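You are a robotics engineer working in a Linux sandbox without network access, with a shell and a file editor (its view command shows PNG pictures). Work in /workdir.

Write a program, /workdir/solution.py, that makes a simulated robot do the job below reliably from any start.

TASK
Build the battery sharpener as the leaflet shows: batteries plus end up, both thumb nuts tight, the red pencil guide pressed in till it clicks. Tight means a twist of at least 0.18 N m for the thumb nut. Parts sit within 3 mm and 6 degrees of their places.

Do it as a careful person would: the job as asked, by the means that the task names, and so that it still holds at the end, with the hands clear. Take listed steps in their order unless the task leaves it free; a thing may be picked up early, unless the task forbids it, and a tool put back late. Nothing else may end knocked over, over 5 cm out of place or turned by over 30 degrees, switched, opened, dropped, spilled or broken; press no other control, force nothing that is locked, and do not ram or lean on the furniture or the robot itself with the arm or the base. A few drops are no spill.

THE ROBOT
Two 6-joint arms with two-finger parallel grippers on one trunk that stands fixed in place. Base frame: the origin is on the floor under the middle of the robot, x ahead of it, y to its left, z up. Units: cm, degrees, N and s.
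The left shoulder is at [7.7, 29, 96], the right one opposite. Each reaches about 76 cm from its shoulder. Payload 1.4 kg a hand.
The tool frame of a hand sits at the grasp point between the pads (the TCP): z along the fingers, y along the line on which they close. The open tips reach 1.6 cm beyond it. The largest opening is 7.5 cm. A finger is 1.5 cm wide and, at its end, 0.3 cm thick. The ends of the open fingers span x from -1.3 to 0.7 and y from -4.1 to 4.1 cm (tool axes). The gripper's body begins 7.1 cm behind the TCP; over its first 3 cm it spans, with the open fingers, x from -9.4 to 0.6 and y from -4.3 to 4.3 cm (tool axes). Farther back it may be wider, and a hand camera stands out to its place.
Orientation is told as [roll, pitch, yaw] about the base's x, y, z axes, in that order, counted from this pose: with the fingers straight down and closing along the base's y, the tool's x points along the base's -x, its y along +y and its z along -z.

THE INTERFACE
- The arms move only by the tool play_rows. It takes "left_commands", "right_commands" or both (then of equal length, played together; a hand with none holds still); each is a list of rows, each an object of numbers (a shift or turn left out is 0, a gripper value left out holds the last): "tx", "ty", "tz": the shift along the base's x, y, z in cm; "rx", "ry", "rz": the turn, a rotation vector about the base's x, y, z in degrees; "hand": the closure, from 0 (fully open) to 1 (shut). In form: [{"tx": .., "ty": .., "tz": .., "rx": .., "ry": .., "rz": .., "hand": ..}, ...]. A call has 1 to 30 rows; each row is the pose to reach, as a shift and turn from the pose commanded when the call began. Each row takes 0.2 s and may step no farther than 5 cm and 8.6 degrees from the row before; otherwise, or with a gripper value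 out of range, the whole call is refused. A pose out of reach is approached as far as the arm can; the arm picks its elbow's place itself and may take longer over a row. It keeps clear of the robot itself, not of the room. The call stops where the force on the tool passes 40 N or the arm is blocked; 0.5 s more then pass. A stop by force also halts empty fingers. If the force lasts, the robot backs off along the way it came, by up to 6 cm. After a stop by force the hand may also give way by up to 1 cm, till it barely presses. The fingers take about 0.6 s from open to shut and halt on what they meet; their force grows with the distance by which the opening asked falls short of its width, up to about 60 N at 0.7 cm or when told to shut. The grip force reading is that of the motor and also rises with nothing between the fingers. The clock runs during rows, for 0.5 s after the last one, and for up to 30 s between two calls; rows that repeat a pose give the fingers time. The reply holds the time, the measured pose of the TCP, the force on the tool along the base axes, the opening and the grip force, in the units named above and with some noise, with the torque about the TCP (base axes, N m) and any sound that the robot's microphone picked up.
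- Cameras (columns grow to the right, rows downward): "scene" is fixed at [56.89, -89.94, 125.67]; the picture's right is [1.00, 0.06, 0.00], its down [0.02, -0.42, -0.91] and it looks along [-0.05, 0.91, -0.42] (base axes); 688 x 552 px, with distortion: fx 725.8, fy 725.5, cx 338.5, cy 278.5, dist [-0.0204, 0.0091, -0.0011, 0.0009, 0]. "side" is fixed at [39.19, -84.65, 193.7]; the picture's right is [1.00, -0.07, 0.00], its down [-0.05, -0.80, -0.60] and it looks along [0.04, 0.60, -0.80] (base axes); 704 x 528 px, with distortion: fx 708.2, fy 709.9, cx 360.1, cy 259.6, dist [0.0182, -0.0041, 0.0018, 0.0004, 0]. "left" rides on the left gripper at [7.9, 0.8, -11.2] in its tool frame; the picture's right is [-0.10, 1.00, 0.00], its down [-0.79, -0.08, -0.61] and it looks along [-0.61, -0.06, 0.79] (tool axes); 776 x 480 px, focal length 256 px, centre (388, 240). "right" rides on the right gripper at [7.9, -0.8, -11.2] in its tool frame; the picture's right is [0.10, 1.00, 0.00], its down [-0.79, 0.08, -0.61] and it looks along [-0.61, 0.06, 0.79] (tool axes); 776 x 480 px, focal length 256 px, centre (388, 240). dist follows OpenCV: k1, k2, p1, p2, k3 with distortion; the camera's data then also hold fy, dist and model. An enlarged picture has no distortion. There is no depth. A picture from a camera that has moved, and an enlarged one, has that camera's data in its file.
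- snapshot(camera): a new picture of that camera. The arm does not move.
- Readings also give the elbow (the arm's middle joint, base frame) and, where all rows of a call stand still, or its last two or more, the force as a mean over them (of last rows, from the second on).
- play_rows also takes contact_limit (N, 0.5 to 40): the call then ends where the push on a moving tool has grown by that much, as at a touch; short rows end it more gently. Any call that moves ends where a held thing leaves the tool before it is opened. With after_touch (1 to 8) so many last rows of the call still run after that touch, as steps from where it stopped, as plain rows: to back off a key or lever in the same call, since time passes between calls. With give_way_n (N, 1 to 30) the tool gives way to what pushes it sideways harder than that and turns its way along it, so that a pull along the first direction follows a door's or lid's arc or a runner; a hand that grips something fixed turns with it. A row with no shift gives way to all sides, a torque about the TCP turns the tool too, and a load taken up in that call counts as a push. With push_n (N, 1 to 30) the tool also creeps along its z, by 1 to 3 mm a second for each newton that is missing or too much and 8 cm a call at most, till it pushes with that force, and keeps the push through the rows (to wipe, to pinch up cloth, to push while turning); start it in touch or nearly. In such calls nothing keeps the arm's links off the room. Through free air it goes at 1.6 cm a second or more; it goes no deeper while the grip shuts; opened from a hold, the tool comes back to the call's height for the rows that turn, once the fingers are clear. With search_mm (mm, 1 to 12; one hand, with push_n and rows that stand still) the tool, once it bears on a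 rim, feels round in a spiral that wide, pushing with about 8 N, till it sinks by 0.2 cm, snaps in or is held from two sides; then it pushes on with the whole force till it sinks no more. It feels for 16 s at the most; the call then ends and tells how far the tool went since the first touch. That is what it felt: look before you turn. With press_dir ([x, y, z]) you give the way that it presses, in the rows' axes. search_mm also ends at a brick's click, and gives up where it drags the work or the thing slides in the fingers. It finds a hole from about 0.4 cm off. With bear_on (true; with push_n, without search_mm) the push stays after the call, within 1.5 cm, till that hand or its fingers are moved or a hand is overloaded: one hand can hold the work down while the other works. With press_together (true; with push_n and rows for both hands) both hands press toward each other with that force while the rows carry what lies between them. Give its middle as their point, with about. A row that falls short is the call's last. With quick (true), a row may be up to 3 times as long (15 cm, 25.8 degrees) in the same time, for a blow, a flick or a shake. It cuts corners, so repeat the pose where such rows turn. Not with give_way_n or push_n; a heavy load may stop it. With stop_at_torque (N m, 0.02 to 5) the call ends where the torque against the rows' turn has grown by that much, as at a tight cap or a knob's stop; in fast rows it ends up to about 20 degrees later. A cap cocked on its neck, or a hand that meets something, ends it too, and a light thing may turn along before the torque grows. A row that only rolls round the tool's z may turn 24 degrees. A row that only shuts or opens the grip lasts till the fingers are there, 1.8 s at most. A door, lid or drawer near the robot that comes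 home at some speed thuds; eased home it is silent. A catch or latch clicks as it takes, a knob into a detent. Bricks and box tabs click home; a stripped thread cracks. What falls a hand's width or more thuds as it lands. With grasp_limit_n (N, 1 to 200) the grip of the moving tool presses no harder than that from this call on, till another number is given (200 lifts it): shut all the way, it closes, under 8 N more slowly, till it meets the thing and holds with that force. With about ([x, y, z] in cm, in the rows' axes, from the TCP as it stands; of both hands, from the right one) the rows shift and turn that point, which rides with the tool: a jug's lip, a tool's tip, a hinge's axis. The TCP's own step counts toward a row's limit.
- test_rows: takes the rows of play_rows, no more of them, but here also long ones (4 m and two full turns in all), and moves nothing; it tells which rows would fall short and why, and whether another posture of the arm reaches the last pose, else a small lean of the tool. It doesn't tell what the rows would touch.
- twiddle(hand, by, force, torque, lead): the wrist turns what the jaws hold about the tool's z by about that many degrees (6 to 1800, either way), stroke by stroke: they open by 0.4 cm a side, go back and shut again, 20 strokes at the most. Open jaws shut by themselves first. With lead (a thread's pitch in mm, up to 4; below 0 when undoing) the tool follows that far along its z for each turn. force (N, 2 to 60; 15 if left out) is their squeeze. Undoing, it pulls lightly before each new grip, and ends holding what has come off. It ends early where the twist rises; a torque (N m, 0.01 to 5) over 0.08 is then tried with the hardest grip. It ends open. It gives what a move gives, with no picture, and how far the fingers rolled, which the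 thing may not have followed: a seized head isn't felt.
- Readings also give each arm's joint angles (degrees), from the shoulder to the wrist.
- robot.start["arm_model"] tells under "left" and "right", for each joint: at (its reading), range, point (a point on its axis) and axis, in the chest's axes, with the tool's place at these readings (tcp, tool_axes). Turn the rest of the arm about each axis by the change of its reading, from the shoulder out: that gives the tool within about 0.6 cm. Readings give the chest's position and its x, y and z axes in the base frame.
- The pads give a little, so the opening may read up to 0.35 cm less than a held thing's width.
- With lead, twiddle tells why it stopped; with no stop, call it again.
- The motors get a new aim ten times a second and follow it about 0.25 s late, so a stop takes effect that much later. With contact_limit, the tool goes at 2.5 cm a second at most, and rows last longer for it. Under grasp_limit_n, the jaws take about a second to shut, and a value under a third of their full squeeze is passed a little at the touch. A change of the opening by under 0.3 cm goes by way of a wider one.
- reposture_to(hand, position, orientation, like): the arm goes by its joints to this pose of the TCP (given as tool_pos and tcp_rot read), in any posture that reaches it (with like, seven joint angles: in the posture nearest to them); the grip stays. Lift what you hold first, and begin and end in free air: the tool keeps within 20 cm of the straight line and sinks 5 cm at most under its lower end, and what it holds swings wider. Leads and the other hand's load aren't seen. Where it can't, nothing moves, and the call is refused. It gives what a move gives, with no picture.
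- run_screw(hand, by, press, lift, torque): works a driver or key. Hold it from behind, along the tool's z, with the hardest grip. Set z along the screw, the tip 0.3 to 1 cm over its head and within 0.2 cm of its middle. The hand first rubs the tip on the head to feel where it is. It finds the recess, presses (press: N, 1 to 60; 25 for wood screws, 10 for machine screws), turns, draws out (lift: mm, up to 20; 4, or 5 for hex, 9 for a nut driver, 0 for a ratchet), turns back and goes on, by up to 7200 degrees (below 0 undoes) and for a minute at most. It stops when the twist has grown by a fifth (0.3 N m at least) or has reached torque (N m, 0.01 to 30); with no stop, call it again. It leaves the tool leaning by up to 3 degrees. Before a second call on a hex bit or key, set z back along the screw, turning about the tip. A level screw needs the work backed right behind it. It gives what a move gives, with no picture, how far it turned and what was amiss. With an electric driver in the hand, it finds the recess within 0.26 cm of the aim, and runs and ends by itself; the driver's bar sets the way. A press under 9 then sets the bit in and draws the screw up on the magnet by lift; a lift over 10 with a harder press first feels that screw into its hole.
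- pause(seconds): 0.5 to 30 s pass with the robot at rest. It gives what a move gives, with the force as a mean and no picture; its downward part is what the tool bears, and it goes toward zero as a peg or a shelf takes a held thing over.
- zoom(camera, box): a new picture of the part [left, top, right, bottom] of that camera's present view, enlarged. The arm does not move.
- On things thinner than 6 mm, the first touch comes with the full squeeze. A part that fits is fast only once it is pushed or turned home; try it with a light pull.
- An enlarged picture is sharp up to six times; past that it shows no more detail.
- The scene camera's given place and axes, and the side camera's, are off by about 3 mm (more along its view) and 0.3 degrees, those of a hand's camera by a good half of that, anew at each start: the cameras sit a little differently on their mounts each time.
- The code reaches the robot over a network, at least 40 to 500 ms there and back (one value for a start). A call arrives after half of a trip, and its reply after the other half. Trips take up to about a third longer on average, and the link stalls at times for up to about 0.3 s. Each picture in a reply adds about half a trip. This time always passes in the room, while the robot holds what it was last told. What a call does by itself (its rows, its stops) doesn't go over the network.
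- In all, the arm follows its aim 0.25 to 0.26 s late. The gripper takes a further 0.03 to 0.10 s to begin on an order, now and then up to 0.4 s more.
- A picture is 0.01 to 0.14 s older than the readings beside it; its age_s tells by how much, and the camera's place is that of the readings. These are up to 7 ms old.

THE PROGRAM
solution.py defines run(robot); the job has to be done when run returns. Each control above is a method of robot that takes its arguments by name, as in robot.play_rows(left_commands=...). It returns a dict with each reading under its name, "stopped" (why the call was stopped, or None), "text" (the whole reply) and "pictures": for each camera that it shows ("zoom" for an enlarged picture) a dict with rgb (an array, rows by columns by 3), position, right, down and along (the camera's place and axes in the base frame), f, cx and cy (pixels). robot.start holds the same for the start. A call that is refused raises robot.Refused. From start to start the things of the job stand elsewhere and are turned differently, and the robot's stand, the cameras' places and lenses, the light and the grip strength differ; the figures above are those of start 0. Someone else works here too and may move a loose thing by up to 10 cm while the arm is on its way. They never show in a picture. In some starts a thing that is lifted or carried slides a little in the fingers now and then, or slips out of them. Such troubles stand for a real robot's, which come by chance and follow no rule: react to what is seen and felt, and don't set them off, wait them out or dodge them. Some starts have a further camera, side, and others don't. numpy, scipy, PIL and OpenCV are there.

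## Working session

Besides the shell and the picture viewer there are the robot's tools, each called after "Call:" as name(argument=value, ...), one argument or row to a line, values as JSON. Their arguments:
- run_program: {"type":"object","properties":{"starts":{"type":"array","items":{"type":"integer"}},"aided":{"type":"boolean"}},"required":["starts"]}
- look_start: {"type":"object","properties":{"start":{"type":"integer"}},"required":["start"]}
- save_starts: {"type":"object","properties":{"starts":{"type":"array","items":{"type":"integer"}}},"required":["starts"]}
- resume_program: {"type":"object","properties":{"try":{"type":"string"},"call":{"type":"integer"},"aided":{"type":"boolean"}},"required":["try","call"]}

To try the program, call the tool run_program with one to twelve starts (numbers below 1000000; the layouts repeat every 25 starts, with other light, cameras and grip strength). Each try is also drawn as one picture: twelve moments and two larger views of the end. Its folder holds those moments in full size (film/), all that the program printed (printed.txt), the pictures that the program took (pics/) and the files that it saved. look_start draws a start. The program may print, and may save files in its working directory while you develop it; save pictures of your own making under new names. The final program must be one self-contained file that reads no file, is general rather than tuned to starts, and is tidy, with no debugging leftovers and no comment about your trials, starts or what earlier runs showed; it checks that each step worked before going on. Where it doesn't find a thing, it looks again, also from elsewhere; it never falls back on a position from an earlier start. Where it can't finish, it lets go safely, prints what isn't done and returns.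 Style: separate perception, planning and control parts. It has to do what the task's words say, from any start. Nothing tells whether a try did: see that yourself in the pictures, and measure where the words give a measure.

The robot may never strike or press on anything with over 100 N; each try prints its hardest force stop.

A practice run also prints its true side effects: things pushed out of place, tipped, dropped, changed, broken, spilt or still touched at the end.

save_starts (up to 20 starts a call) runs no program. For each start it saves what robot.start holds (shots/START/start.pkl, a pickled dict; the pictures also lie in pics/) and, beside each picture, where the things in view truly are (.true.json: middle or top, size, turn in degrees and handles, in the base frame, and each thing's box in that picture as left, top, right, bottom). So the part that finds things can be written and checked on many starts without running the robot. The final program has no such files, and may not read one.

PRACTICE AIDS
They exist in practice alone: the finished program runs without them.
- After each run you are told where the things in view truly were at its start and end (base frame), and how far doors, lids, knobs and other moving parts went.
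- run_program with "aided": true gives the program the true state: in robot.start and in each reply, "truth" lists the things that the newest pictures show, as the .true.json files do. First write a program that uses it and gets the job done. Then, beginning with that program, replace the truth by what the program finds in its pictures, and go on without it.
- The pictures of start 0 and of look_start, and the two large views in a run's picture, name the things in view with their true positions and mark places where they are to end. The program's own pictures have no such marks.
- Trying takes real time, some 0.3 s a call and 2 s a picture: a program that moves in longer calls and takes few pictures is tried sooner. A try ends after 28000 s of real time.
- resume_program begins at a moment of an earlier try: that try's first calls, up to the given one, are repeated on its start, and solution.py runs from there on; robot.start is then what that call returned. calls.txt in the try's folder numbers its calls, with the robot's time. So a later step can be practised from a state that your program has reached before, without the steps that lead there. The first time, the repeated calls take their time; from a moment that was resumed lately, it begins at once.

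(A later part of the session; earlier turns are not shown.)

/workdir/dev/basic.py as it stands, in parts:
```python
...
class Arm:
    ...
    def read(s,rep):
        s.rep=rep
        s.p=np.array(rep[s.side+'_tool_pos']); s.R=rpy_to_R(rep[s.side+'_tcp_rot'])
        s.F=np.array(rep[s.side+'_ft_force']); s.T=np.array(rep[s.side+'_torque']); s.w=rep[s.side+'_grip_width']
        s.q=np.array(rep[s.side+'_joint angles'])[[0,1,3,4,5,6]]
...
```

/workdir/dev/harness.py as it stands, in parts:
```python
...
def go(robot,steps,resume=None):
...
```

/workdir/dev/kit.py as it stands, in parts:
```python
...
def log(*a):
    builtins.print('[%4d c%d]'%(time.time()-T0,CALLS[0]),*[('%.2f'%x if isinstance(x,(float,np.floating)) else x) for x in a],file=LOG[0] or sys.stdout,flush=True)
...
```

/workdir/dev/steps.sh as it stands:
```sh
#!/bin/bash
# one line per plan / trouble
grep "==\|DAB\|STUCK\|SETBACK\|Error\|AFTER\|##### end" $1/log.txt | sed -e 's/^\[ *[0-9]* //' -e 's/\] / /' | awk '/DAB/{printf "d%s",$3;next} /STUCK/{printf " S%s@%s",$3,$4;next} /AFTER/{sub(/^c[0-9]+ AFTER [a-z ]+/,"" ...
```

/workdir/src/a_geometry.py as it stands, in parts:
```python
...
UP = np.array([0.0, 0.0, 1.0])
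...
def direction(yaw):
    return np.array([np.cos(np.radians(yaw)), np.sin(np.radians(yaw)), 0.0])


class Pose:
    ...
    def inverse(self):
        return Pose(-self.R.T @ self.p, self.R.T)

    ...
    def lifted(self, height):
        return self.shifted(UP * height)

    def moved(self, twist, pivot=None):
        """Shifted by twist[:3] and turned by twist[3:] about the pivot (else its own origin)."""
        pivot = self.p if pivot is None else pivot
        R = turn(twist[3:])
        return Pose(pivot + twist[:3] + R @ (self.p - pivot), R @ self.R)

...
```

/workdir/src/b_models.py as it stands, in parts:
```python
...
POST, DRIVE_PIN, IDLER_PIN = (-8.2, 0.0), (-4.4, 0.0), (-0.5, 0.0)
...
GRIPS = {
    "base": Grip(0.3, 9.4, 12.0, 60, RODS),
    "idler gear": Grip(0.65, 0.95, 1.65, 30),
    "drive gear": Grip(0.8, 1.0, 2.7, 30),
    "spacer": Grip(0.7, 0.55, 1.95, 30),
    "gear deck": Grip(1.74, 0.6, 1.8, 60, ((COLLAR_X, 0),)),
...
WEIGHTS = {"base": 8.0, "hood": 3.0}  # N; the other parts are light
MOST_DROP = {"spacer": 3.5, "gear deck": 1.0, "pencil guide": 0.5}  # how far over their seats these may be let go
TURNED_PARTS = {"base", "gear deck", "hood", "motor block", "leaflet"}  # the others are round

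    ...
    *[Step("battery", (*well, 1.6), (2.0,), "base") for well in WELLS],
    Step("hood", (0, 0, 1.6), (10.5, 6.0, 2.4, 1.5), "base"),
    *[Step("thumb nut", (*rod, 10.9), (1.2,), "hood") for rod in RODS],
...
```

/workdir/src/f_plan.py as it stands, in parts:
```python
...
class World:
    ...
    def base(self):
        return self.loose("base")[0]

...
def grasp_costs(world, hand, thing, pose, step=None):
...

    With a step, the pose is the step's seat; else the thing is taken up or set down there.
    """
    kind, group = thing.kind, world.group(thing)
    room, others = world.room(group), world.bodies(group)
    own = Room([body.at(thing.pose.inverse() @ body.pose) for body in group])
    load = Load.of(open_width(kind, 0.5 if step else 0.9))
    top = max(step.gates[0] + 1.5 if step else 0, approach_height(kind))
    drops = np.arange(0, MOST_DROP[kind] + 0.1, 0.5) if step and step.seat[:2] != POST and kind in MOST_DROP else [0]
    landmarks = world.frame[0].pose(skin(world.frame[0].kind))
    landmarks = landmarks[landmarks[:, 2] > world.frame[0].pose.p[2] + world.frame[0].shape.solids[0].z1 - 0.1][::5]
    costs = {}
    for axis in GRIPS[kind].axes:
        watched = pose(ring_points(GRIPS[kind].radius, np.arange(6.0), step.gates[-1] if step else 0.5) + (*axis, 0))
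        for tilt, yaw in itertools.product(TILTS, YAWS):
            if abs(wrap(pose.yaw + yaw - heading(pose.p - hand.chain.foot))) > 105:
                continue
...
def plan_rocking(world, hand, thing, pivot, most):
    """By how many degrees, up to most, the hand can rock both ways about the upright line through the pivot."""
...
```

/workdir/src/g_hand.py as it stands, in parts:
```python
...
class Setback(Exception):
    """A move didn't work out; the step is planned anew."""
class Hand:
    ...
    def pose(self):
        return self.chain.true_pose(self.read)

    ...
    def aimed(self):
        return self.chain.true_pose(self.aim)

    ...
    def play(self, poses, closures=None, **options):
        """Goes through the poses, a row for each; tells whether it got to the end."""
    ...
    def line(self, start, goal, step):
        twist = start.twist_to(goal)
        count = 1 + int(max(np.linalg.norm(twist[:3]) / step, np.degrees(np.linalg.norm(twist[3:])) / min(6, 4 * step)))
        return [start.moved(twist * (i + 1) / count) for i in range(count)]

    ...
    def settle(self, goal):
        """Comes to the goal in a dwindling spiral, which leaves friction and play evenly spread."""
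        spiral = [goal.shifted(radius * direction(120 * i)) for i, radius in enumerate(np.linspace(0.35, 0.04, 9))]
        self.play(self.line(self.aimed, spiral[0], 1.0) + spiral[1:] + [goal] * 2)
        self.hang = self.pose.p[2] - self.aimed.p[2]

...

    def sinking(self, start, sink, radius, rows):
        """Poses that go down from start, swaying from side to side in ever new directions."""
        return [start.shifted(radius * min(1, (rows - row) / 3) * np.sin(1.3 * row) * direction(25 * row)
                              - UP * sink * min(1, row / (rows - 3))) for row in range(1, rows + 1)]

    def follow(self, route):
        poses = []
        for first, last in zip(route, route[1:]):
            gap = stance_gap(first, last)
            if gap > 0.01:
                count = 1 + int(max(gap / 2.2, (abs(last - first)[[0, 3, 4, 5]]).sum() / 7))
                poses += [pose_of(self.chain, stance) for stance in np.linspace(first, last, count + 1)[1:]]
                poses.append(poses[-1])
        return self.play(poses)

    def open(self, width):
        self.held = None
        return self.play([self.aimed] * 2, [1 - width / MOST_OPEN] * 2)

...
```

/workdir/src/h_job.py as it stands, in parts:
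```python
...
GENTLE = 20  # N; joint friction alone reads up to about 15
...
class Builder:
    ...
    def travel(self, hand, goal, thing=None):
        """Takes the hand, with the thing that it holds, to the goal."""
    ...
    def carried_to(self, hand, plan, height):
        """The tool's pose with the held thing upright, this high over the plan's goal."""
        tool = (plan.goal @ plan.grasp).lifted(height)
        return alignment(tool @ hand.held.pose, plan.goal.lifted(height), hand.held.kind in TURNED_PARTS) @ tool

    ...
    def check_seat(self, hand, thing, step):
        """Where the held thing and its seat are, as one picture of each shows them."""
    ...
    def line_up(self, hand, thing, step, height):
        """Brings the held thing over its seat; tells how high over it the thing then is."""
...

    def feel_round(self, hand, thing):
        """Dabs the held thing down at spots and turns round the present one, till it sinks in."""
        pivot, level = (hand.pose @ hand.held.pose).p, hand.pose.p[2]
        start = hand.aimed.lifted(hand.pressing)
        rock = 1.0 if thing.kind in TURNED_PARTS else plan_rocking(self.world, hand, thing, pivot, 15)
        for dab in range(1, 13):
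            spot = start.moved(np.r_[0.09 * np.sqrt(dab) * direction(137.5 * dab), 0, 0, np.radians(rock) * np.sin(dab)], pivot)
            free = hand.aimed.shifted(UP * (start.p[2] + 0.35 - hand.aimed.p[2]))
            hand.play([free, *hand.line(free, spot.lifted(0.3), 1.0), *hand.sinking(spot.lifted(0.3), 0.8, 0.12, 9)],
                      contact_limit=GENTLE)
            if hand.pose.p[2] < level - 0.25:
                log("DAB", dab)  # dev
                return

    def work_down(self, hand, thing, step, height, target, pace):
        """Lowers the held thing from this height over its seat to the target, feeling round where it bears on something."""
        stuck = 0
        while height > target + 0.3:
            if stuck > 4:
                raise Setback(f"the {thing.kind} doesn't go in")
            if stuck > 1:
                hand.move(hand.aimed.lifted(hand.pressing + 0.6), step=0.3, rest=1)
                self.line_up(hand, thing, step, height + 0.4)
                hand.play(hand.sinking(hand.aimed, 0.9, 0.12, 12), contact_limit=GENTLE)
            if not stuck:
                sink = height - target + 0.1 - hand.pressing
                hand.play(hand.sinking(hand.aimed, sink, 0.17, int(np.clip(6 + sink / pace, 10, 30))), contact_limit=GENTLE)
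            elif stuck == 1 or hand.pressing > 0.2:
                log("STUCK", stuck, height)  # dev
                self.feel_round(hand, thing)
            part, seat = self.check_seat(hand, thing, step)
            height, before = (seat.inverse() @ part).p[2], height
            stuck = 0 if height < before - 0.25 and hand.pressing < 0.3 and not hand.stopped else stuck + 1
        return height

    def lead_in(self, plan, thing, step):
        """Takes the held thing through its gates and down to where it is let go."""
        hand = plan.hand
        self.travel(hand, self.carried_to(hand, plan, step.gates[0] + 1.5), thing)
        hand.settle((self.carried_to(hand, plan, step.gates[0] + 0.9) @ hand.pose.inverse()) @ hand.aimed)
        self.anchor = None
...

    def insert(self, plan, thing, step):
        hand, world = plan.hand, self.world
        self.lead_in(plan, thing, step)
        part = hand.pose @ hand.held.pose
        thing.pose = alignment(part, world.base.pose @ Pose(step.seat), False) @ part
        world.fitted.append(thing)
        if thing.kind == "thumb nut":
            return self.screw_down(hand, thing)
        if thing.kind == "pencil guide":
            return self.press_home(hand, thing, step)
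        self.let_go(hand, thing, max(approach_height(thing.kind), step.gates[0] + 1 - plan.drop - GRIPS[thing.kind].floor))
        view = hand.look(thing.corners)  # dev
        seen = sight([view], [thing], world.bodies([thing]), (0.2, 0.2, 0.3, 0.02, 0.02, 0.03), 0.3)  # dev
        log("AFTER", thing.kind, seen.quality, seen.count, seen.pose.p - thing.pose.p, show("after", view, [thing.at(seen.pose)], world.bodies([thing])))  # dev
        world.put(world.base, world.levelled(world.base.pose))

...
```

Call:
run_program(
  starts=[3,0,9],
  aided=true,
)

```text
start 3: the program ran to its end; ended at 585 s after 264 calls; force stops 0; side effects: bs deck is still touched; picture: runs/017_start3/film.png
truly, at the start (base frame, cm): sharpener base middle [51.5, -9.6, 80.0], turned -76.0 degrees; drive gear middle [39.7, 5.0, 75.7], turned -84.0 degrees; idler gear middle [29.5, 6.3, 74.8], turned -66.0 degrees; spacer middle [46.0, 6.5, 75.0], turned -82.0 degrees; spacer middle [48.5, 18.3, 75.0], turned -74.0 degrees; spacer middle [35.0, 23.2, 75.0], turned -91.0 degrees; gear deck middle [61.3, 19.5, 74.9], turned -73.0 degrees; motor middle [48.3, 31.7, 77.8], turned -106.0 degrees; cutter head middle [30.4, -19.5, 77.0], turned -62.0 degrees; shavings cup middle [32.7, -34.0, 76.7], turned -69.0 degrees; ring gear middle [33.6, -45.9, 74.7], turned -79.0 degrees; battery middle [57.2, -24.4, 76.5], turned -121.0 degrees; battery middle [45.0, -23.7, 76.5], turned -123.0 degrees; sharpener hood middle [57.3, -38.8, 79.4], turned -74.0 degrees; thumb nut middle [44.4, -34.9, 74.7], turned -78.0 degrees; thumb nut middle [44.4, -45.3, 74.7], turned -71.0 degrees
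truly, at the end (base frame, cm): sharpener base middle [39.7, -9.0, 80.0], turned -90.0 degrees; drive gear middle [39.7, 5.0, 75.7], turned -84.0 degrees; idler gear middle [29.5, 6.3, 74.8], turned -66.0 degrees; spacer middle [46.0, 6.5, 75.0], turned -82.0 degrees; spacer middle [48.5, 18.3, 75.0], turned -74.0 degrees; spacer middle [35.0, 23.2, 75.0], turned -91.0 degrees; gear deck middle [39.6, -6.4, 87.3], turned -91.0 degrees; motor middle [48.3, 31.7, 77.8], turned -106.0 degrees; cutter head middle [30.4, -19.5, 77.0], turned -62.0 degrees; shavings cup middle [32.7, -34.0, 76.7], turned -69.0 degrees; ring gear middle [33.6, -45.9, 74.7], turned -79.0 degrees; battery middle [57.2, -24.4, 76.5], turned -121.0 degrees; battery middle [45.0, -23.7, 76.5], turned -123.0 degrees; sharpener hood middle [57.3, -38.8, 79.4], turned -74.0 degrees; thumb nut middle [44.4, -34.9, 74.7], turned -78.0 degrees; thumb nut middle [44.4, -45.3, 74.7], turned -71.0 degrees

start 0: the program ran to its end; ended at 521 s after 249 calls; force stops 0; side effects: bs deck is still touched; picture: runs/017_start0/film.png
truly, at the start (base frame, cm): sharpener base middle [44.9, 5.2, 80.0], turned -24.0 degrees; drive gear middle [24.8, 8.6, 75.7], turned -75.0 degrees; idler gear middle [23.8, 30.6, 74.8], turned -38.0 degrees; spacer middle [31.1, 3.1, 75.0], turned -38.0 degrees; spacer middle [27.8, 16.7, 75.0], turned -27.0 degrees; spacer middle [18.9, 13.0, 75.0], turned -48.0 degrees; gear deck middle [37.0, 26.9, 74.9], turned -28.0 degrees; motor middle [23.6, 39.0, 77.8], turned -38.0 degrees; cutter head middle [41.3, -13.9, 77.0], turned -19.0 degrees; shavings cup middle [51.4, -13.5, 76.7], turned -34.0 degrees; ring gear middle [61.2, -24.9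, 74.7], turned -29.0 degrees; battery middle [59.3, 7.2, 76.5], turned -16.0 degrees; battery middle [64.2, 1.7, 76.5], turned -25.0 degrees; sharpener hood middle [75.8, -6.5, 79.4], turned -39.0 degrees; thumb nut middle [63.5, -17.2, 74.7], turned -19.0 degrees; thumb nut middle [70.2, -18.5, 74.7], turned -36.0 degrees
truly, at the end (base frame, cm): sharpener base middle [41.3, 3.1, 80.0], turned -90.0 degrees; drive gear middle [24.8, 8.6, 75.7], turned -75.0 degrees; idler gear middle [23.8, 30.6, 74.8], turned -38.0 degrees; spacer middle [31.1, 3.1, 75.0], turned -38.0 degrees; spacer middle [27.8, 16.7, 75.0], turned -27.0 degrees; spacer middle [18.9, 13.0, 75.0], turned -48.0 degrees; gear deck middle [41.3, 5.7, 87.3], turned -90.0 degrees; motor middle [23.6, 39.0, 77.8], turned -38.0 degrees; cutter head middle [41.3, -13.9, 77.0], turned -19.0 degrees; shavings cup middle [51.4, -13.5, 76.7], turned -34.0 degrees; ring gear middle [61.2, -24.9, 74.7], turned -29.0 degrees; battery middle [59.3, 7.2, 76.5], turned -16.0 degrees; battery middle [64.2, 1.7, 76.5], turned -25.0 degrees; sharpener hood middle [75.8, -6.5, 79.4], turned -39.0 degrees; thumb nut middle [63.5, -17.2, 74.7], turned -19.0 degrees; thumb nut middle [70.2, -18.5, 74.7], turned -36.0 degrees

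start 9: the program ran to its end; ended at 569 s after 260 calls; force stops 0; side effects: bs deck is still touched; picture: runs/017_start9/film.png
truly, at the start (base frame, cm): sharpener base middle [56.8, 1.9, 80.0], turned -90.0 degrees; drive gear middle [39.5, 11.0, 75.7], turned -117.0 degrees; idler gear middle [43.7, 21.4, 74.8], turned -128.0 degrees; spacer middle [48.6, 10.6, 75.0], turned -106.0 degrees; spacer middle [62.8, 20.5, 75.0], turned -57.0 degrees; spacer middle [67.4, 21.1, 75.0], turned -70.0 degrees; gear deck middle [64.0, 32.1, 74.9], turned -78.0 degrees; motor middle [51.6, 43.2, 77.8], turned -99.0 degrees; cutter head middle [50.9, -11.0, 77.0], turned -101.0 degrees; shavings cup middle [44.5, -20.5, 76.7], turned -119.0 degrees; ring gear middle [46.4, -28.9, 74.7], turned -88.0 degrees; battery middle [57.7, -12.6, 76.5], turned -64.0 degrees; battery middle [52.8, -22.7, 76.5], turned -87.0 degrees; sharpener hood middle [65.0, -25.9, 79.4], turned -89.0 degrees; thumb nut middle [53.4, -30.2, 74.7], turned -115.0 degrees; thumb nut middle [53.2, -38.4, 74.7], turned -91.0 degrees
truly, at the end (base frame, cm): sharpener base middle [42.7, -4.5, 80.0], turned -100.0 degrees; drive gear middle [39.5, 11.0, 75.7], turned -117.0 degrees; idler gear middle [43.7, 21.4, 74.8], turned -128.0 degrees; spacer middle [48.6, 10.6, 75.0], turned -106.0 degrees; spacer middle [62.8, 20.5, 75.0], turned -57.0 degrees; spacer middle [67.4, 21.1, 75.0], turned -70.0 degrees; gear deck middle [43.1, -2.0, 87.4], turned -100.0 degrees; motor middle [51.6, 43.2, 77.8], turned -99.0 degrees; cutter head middle [50.9, -11.0, 77.0], turned -101.0 degrees; shavings cup middle [44.5, -20.5, 76.7], turned -119.0 degrees; ring gear middle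 [46.4, -28.9, 74.7], turned -88.0 degrees; battery middle [57.7, -12.6, 76.5], turned -64.0 degrees; battery middle [52.8, -22.7, 76.5], turned -87.0 degrees; sharpener hood middle [65.0, -25.9, 79.4], turned -89.0 degrees; thumb nut middle [53.4, -30.2, 74.7], turned -115.0 degrees; thumb nut middle [53.2, -38.4, 74.7], turned -91.0 degrees
```

```bash
cd /workdir; for s in 3 0 9; do grep RES runs/017_start$s/log.txt | sed 's/.*RES //' | awk '{a[$1]=a[$1]" "$3} END{for(k in a) print k,a[k]}' | sort; echo; done
```

```text
A  7.00 7.16 6.72 6.77
B  6.77 7.17 7.18 7.19
C  6.46 6.50 6.53 7.09
D  7.10 7.10 6.59 6.45
E  6.65 6.70 6.83 6.82

A  6.64 7.17 6.66
B  7.16 7.12 7.15
C  6.87 6.49 7.01
D  6.58 6.56 6.51 7.18
E  6.82 7.13 6.72 7.24
first    

A  6.55 7.25 7.29 7.26
B  7.27 7.21 7.28 7.24
C  7.17 7.19 7.26 7.16
D  7.25 6.62 7.31 7.18
E  7.00 6.94 7.19 7.25
```

```bash
cd /workdir; python3 - <<'E'
s=open('src/g_hand.py').read()
old=s[s.index("    def sinking("):s.index("    def follow(")]
new='''    def sink(self, start, depth, rows, sway=0.17, rock=0.0, pivot=None, lead=(), **options):
        """Goes down from start, swaying in ever new directions and rocking by so many degrees about the pivot."""
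        poses = list(lead)
        for row in range(1, rows + 1):
            fade = min(1, (rows - row) / 3)
            shift = sway * fade * np.sin(1.2 * row) * direction(23 * row) - UP * depth * min(1, row / (rows - 3))
            poses.append(start.moved(np.r_[shift, UP * np.radians(rock) * fade * np.sin(0.7 * row)], pivot))
        return self.play(poses, **options)

'''
s=s.replace(old,new)
open('src/g_hand.py','w').write(s)

s=open('src/b_models.py').read()
s=s.replace('''MOST_DROP = {"spacer": 3.5, "gear deck": 1.0, "pencil guide": 0.5}  # how far over their seats these may be let go
''','''# The heights over their seats at which these parts may be let go.
DROPS = {"spacer": np.arange(0, 3.6, 0.5), "gear deck": (0, 0.5, 1.0), "thumb nut": (0.55,), "pencil guide": (0.45,)}
''')
s=s.replace("(10.5, 6.0, 2.4, 1.5)","(10.5, 2.4, 1.5)")
open('src/b_models.py','w').write(s)
s=open('src/f_plan.py').read()
s=s.replace("drops = np.arange(0, MOST_DROP[kind] + 0.1, 0.5) if step and step.seat[:2] != POST and kind in MOST_DROP else [0]","drops = DROPS.get(kind, [0]) if step and step.seat[:2] != POST else [0]")
open('src/f_plan.py','w').write(s)

s=open('src/h_job.py').read()
old=s[s.index("    def feel_round("):s.index("    def insert(")]
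new='''    def feel_round(self, hand, thing):
        """Dabs the held thing down at spots and turns round the present one; tells whether it sank in."""
        pivot, level = (hand.pose @ hand.held.pose)((*GRIPS[thing.kind].axes[0], 0)), hand.pose.p[2]
        start = hand.aimed.lifted(hand.pressing)
        turning = 0.5 if thing.kind in TURNED_PARTS else plan_rocking(self.world, hand, thing, pivot, 15)
        for dab in range(1, 13):
            twist = np.r_[0.08 * np.sqrt(dab - 1) * direction(137.5 * dab) - 0.3 * UP, UP * np.radians(turning) * np.sin(dab)]
            spot, free = start.moved(twist, pivot), hand.aimed.lifted(start.p[2] + 0.35 - hand.aimed.p[2])
            hand.sink(spot, 0.3, 16, (0.17, 0.45)[dab % 2], 2.0, pivot, [free, *hand.line(free, spot.lifted(0.6), 1.0), spot.lifted(0.3)],
                      contact_limit=GENTLE)
            if hand.pose.p[2] < level - 0.25:
                log("DAB", dab)  # dev
                return True
        return False

    def height_over_seat(self, hand, thing, step):
        part, seat = self.check_seat(hand, thing, step)
        return (seat.inverse() @ part).p[2]

    def work_down(self, hand, thing, step, height, target, pace):
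        """Lowers the held thing from this height over its seat to the target, feeling round where it bears on something.

        Tells how high the thing then is.
        """
        for _ in range(4):
            if height < target + 0.3:
                break
            depth = height - target + 0.1 - hand.pressing
            hand.sink(hand.aimed, depth, int(np.clip(6 + depth / pace, 10, 30)), contact_limit=GENTLE)
            height = self.height_over_seat(hand, thing, step)
            if height > target + 0.3 and (hand.stopped or hand.pressing > 0.15):
                log("STUCK", 1, height)  # dev
                sank = self.feel_round(hand, thing)
                height = self.height_over_seat(hand, thing, step)
                if not sank:
                    break
        return height

    def pass_gates(self, plan, thing, step):
        """Lines the held thing up and takes it down to where it is let go; tells how far short of that it stays."""
        hand = plan.hand
        self.anchor = None
        height = self.line_up(hand, thing, step, step.gates[0] + 0.4)
        self.anchor = self.world.base.pose
        for gate in step.gates:
            if height > gate + 1.2:
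                height = self.work_down(hand, thing, step, height, gate + 0.5, 0.3)
                if thing.kind == "hood" and height < gate + 0.8:
                    height = self.line_up(hand, thing, step, gate + 0.4)
            target = max(gate - 0.7, plan.drop)
            height = self.work_down(hand, thing, step, height, target, 0.08)
            if height > target + 0.3:
                return height - plan.drop
        return self.work_down(hand, thing, step, height, plan.drop, 0.25) - plan.drop

    def lead_in(self, plan, thing, step):
        hand = plan.hand
        self.travel(hand, self.carried_to(hand, plan, step.gates[0] + 1.5), thing)
        hand.settle((self.carried_to(hand, plan, step.gates[0] + 0.9) @ hand.pose.inverse()) @ hand.aimed)
        for _ in range(3):
            short = self.pass_gates(plan, thing, step)
            if short < 0.3:
                return
            log("STUCK", 9, short)  # dev
            rise = step.gates[0] + 0.7 - plan.drop - short + hand.pressing
            hand.sink(hand.aimed, -rise, int(np.clip(4 * rise, 8, 30)), contact_limit=GENTLE)
            hand.settle(hand.aimed)
        raise Setback(f"the {thing.kind} doesn't go in")

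'''
s=s.replace(old,new)
open('src/h_job.py','w').write(s)
E
sed -i 's/^PLAN={}/PLAN={3:range(12,16),9:range(12,16),0:range(12,16)}/' dev/exp1.py
echo "import sys;sys.path.insert(0,'/workdir/dev')
from exp1 import *" > solution.py; python3 /tmp/p.py 9 2>&1 | cut -c1-140 | tail -12
```

```text
   cutter head  right cost 2.2 pick [-31.  14.] place [40. 14.] drop 0 4.2s 2(0.2) 4(0.2)
   base -> [44.5 -1.5 74. ] -90 awk 1.5 right cost 0.2 [30. 14.] 10.1s 2(0.1) 4(0.1)
   motor RELAY to [46.  37.5 74. ] left cost 3.0 pick [21.  7.] place [10.  7.] drop 0 4.9s 2(0.1) 4(0.1)
   motor  left cost 4.3 pick [10. 14.] place [-10.  14.] drop 0 3.3s 2(0.0) 4(0.2)
   shavings cup  right cost 0.6 pick [11. 21.] place [50. 21.] drop 0 5.6s 2(0.2) 4(0.2)
   ring gear  right cost 1.7 pick [ 2. 14.] place [40. 14.] drop 0 5.4s 2(0.1) 4(0.1)
   battery  right cost 3.3 pick [-24.  28.] place [60. 28.] drop 0 2.9s 2(0.2) 4(0.2)
   battery  right cost 1.8 pick [ 3. 14.] place [100.  14.] drop 0 4.5s 2(0.1) 4(0.1)
   hood RELAY to [47.5 21.  74. ] right cost 4.6 pick [31. 63.] place [30. 63.] drop 0 4.2s 2(0.1) 4(0.2)
   hood  left cost 4.7 pick [-10.  28.] place [-10.  28.] drop 0 3.8s 2(0.1) 4(0.1)
   thumb nut  right cost 1.6 pick [-5. 14.] place [30. 14.] drop 0.55 3.4s 2(0.1) 4(0.1)
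   thumb nut  right cost 1.6 pick [-11.   7.] place [40.  7.] drop 0.55 4.3s 2(0.1) 4(0.1)
```

Call:
run_program(
  starts=[3,9],
  aided=true,
)

```text
start 3: the program ran to its end; ended at 624 s after 348 calls; force stops 0; side effects: none; picture: runs/018_start3/film.png
truly, at the start (base frame, cm): sharpener base middle [51.5, -9.6, 80.0], turned -76.0 degrees; drive gear middle [39.7, 5.0, 75.7], turned -84.0 degrees; idler gear middle [29.5, 6.3, 74.8], turned -66.0 degrees; spacer middle [46.0, 6.5, 75.0], turned -82.0 degrees; spacer middle [48.5, 18.3, 75.0], turned -74.0 degrees; spacer middle [35.0, 23.2, 75.0], turned -91.0 degrees; gear deck middle [61.3, 19.5, 74.9], turned -73.0 degrees; motor middle [48.3, 31.7, 77.8], turned -106.0 degrees; cutter head middle [30.4, -19.5, 77.0], turned -62.0 degrees; shavings cup middle [32.7, -34.0, 76.7], turned -69.0 degrees; ring gear middle [33.6, -45.9, 74.7], turned -79.0 degrees; battery middle [57.2, -24.4, 76.5], turned -121.0 degrees; battery middle [45.0, -23.7, 76.5], turned -123.0 degrees; sharpener hood middle [57.3, -38.8, 79.4], turned -74.0 degrees; thumb nut middle [44.4, -34.9, 74.7], turned -78.0 degrees; thumb nut middle [44.4, -45.3, 74.7], turned -71.0 degrees
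truly, at the end (base frame, cm): sharpener base middle [39.1, -8.7, 80.0], turned -94.0 degrees; drive gear middle [39.7, 5.0, 75.7], turned -84.0 degrees; idler gear middle [29.5, 6.3, 74.8], turned -66.0 degrees; spacer middle [46.0, 6.5, 75.0], turned -82.0 degrees; spacer middle [48.5, 18.3, 75.0], turned -74.0 degrees; spacer middle [35.0, 23.2, 75.0], turned -91.0 degrees; gear deck middle [61.3, 19.5, 74.9], turned -73.0 degrees; motor middle [48.3, 31.7, 77.8], turned -106.0 degrees; cutter head middle [30.4, -19.5, 77.0], turned -62.0 degrees; shavings cup middle [32.7, -34.0, 76.7], turned -69.0 degrees; ring gear middle [33.6, -45.9, 74.7], turned -79.0 degrees; battery middle [57.2, -24.4, 76.5], turned -121.0 degrees; battery middle [45.0, -23.7, 76.5], turned -123.0 degrees; sharpener hood middle [39.1, -8.7, 81.0], turned -95.0 degrees; thumb nut middle [42.5, -11.3, 85.9], turned -166.0 degrees; thumb nut middle [35.3, -10.8, 85.9], turned -153.0 degrees

start 9: the program ran to its end; ended at 983 s after 496 calls; force stops 1, the hardest at 43 N; side effects: none; picture: runs/018_start9/film.png
truly, at the start (base frame, cm): sharpener base middle [56.8, 1.9, 80.0], turned -90.0 degrees; drive gear middle [39.5, 11.0, 75.7], turned -117.0 degrees; idler gear middle [43.7, 21.4, 74.8], turned -128.0 degrees; spacer middle [48.6, 10.6, 75.0], turned -106.0 degrees; spacer middle [62.8, 20.5, 75.0], turned -57.0 degrees; spacer middle [67.4, 21.1, 75.0], turned -70.0 degrees; gear deck middle [64.0, 32.1, 74.9], turned -78.0 degrees; motor middle [51.6, 43.2, 77.8], turned -99.0 degrees; cutter head middle [50.9, -11.0, 77.0], turned -101.0 degrees; shavings cup middle [44.5, -20.5, 76.7], turned -119.0 degrees; ring gear middle [46.4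, -28.9, 74.7], turned -88.0 degrees; battery middle [57.7, -12.6, 76.5], turned -64.0 degrees; battery middle [52.8, -22.7, 76.5], turned -87.0 degrees; sharpener hood middle [65.0, -25.9, 79.4], turned -89.0 degrees; thumb nut middle [53.4, -30.2, 74.7], turned -115.0 degrees; thumb nut middle [53.2, -38.4, 74.7], turned -91.0 degrees
truly, at the end (base frame, cm): sharpener base middle [42.5, -4.5, 80.0], turned -101.0 degrees; drive gear middle [39.5, 11.0, 75.7], turned -117.0 degrees; idler gear middle [43.7, 21.4, 74.8], turned -128.0 degrees; spacer middle [48.6, 10.6, 75.0], turned -106.0 degrees; spacer middle [62.8, 20.5, 75.0], turned -57.0 degrees; spacer middle [67.4, 21.1, 75.0], turned -70.0 degrees; gear deck middle [64.0, 32.1, 74.9], turned -78.0 degrees; motor middle [51.6, 43.2, 77.8], turned -99.0 degrees; cutter head middle [50.9, -11.0, 77.0], turned -101.0 degrees; shavings cup middle [44.5, -20.5, 76.7], turned -119.0 degrees; ring gear middle [46.4, -28.9, 74.7], turned -88.0 degrees; battery middle [57.7, -12.6, 76.5], turned -64.0 degrees; battery middle [52.8, -22.7, 76.5], turned -87.0 degrees; sharpener hood middle [42.5, -4.5, 81.0], turned -101.0 degrees; thumb nut middle [45.6, -7.5, 85.7], turned 67.0 degrees; thumb nut middle [38.5, -6.2, 85.7], turned 107.0 degrees
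```

```bash
cd /workdir; for s in 3 9; do dev/steps.sh runs/018_start$s 200; grep "TIGHT" runs/018_start$s/log.txt | head -16 | sed -e 's/^\[ *[0-9]* //' | cut -c1-150 | awk 'NR%2==0'; grep "PRESS\|\] guide" runs/018_start$s/log.txt | sed -e 's/^\[ *[0-9]* //' | cut -c1-260 | tail -8; done
```

```text
c2 == base to [40. -9. 74.] -90.00 left 0.72 (-46.0, 42.0)
c20 == hood direct right 0.44 [16. 14.] [ 1. 14.] 0 A:0.84 427 [-0.18 0. 0.25] 35
c76 == thumb nut direct right 1.59 [-8. 7.] [30. 7.] 0.55
c185 == thumb nut direct right 1.59 [-21. 7.] [31. 6.] 0.55
c298 == pencil guide direct left 1.59 [-40. 14.] [-60. 14.] 0.45
c154] TIGHT lag 1.13 Tz 0.18 yaw 102.55 [('hood', -90.0, [39.6, -8.9, 81.3]), (' nut', -131.0, [43.3, -11.4, 85.9])]
c158] TIGHT lag 1.41 Tz 0.17 yaw 96.85 [('hood', -90.0, [39.6, -8.9, 81.3]), (' nut', -136.0, [43.3, -11.4, 85.9])]
c162] TIGHT lag 1.35 Tz 0.20 yaw 90.79 [('hood', -90.0, [39.6, -8.9, 81.3]), (' nut', -141.0, [43.3, -11.4, 85.9])]
c166] TIGHT lag 1.74 Tz 0.24 yaw 85.20 [('hood', -90.0, [39.6, -8.9, 81.3]), (' nut', -146.0, [43.3, -11.4, 85.9])]
c170] TIGHT lag 1.65 Tz 0.26 yaw 79.12 [('hood', -90.0, [39.6, -8.9, 81.3]), (' nut', -152.0, [43.3, -11.4, 85.9])]
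c174] TIGHT lag 1.63 Tz 0.20 yaw 73.08 [('hood', -90.0, [39.6, -8.9, 81.3]), (' nut', -153.0, [43.3, -11.4, 85.9])]
c178] TIGHT lag 1.98 Tz 0.29 yaw 67.45 [('hood', -90.0, [39.6, -8.9, 81.3]), (' nut', -157.0, [43.3, -11.4, 85.9])]
c182] TIGHT lag 2.06 Tz 0.29 yaw 61.52 [('hood', -90.0, [39.6, -8.9, 81.3]), (' nut', -162.0, [43.3, -11.4, 85.9])]
c338] PRESS ', 1.0]]' ['stopped', 'text', 'time', 'chest position', 'chest axes', 'truth', 'pictures']
c339] guide 0.79 [39.47 -4.02 85.44] 100
c340] PRESS ', 1.0]]' ['stopped', 'text', 'time', 'chest position', 'chest axes', 'truth', 'pictures']
c341] guide 0.33 [39.54 -4.13 86.06] 101
c342] PRESS ', 1.0]]' ['stopped', 'text', 'time', 'chest position', 'chest axes', 'truth', 'pictures']
c343] guide 0.07 [39.36 -3.96 85.69] 102
c344] PRESS ', 1.0]]' ['stopped', 'text', 'time', 'chest position', 'chest axes', 'truth', 'pictures']
c345] guide 0.05 [39.34 -4.25 86.15] 103

c2 == base to [43. -4.5 74. ] -100.00 left 0.68 (-50.0, 35.0)
c22 == hood [55. 16.5 74. ] right 3.04 [31. 56.] [45. 56.] 0
c43 == hood direct left 1.64 [ 5. 28.] [-20. 28.] 0 S1@1.48 S9@1.64 S1@1.67d6 A:0.84 434 [ 0.09 0.08 -0.23] 68
c156 == thumb nut direct right 1.59 [-5. 7.] [30. 7.] 0.55
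c302 == thumb nut direct right 1.59 [-11. 7.] [40. 7.] 0.55
c442 == pencil guide direct left 1.36 [10. 14.] [-40. 14.] 0.45
c271] TIGHT lag 0.04 Tz 0.06 yaw 104.41 [('hood', -99.0, [42.8, -4.6, 81.0]), (' nut', 108.0, [45.8, -7.5, 85.7])]
c275] TIGHT lag -0.03 Tz 0.04 yaw 98.34 [('hood', -99.0, [42.8, -4.6, 81.0]), (' nut', 102.0, [45.9, -7.5, 85.7])]
c279] TIGHT lag 0.31 Tz 0.00 yaw 92.70 [('hood', -99.0, [42.8, -4.6, 81.0]), (' nut', 97.0, [45.8, -7.5, 85.7])]
c283] TIGHT lag 0.37 Tz 0.04 yaw 86.75 [('hood', -99.0, [42.8, -4.6, 81.0]), (' nut', 91.0, [45.8, -7.5, 85.7])]
c287] TIGHT lag -0.04 Tz 0.05 yaw 80.35 [('hood', -99.0, [42.8, -4.6, 81.0]), (' nut', 85.0, [45.9, -7.5, 85.7])]
c291] TIGHT lag 0.50 Tz 0.03 yaw 74.88 [('hood', -99.0, [42.8, -4.6, 81.0]), (' nut', 80.0, [45.8, -7.5, 85.7])]
c295] TIGHT lag -0.04 Tz 0.01 yaw 68.35 [('hood', -99.0, [42.8, -4.6, 81.0]), (' nut', 73.0, [45.8, -7.5, 85.7])]
c299] TIGHT lag 0.44 Tz 0.01 yaw 62.82 [('hood', -99.0, [42.8, -4.6, 81.0]), (' nut', 68.0, [45.8, -7.5, 85.7])]
c486] PRESS ', 1.0]]' ['stopped', 'text', 'time', 'chest position', 'chest axes', 'truth', 'pictures']
c487] guide 0.30 [43.23 -0.15 85.82] 149
c488] PRESS ', 1.0]]' ['stopped', 'text', 'time', 'chest position', 'chest axes', 'truth', 'pictures']
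c489] guide 0.07 [43.26 -0.14 85.24] 150
c490] PRESS ', 1.0]]' ['stopped', 'text', 'time', 'chest position', 'chest axes', 'truth', 'pictures']
c491] guide 0.06 [43.15 -0.18 85.22] 151
c492] PRESS '\nstops so far: 1, the hardest at 43 N\nstopped in row 3 (left hand): the force on the tool passed its limit at 43 N (the readings are from after the stop); the commanded pose is now the measured one' ['stopped', 'text', 'time', 'chest position', 
c493] guide 0.79 [43.3  -0.   85.56] 152
```

```bash
cd /workdir; ls; wc -l src/*.py dev/*.py; ls runs | tail -20
```

```text
dev
log.txt
pics
runs
shots
solution.py
src
start0
   103 src/a_geometry.py
   223 src/b_models.py
   272 src/c_vision.py
    87 src/e_chain.py
   401 src/f_plan.py
   153 src/g_hand.py
   325 src/h_job.py
    41 dev/basic.py
    76 dev/bundle.py
    55 dev/dims.py
    28 dev/exp1.py
    28 dev/exp2.py
    40 dev/hand0.py
    33 dev/harness.py
    38 dev/kin.py
    47 dev/kit.py
    24 dev/layouts.py
    14 dev/mont.py
    12 dev/util.py
   167 dev/vis.py
  2167 total
012_start5
012_start6
012_start9
013_start0
013_start3
013_start9
014_start0
014_start3
014_start9
015_start0
015_start3
015_start9
016_start0
016_start3
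016_start9
017_start0
017_start3
017_start9
018_start3
018_start9
```

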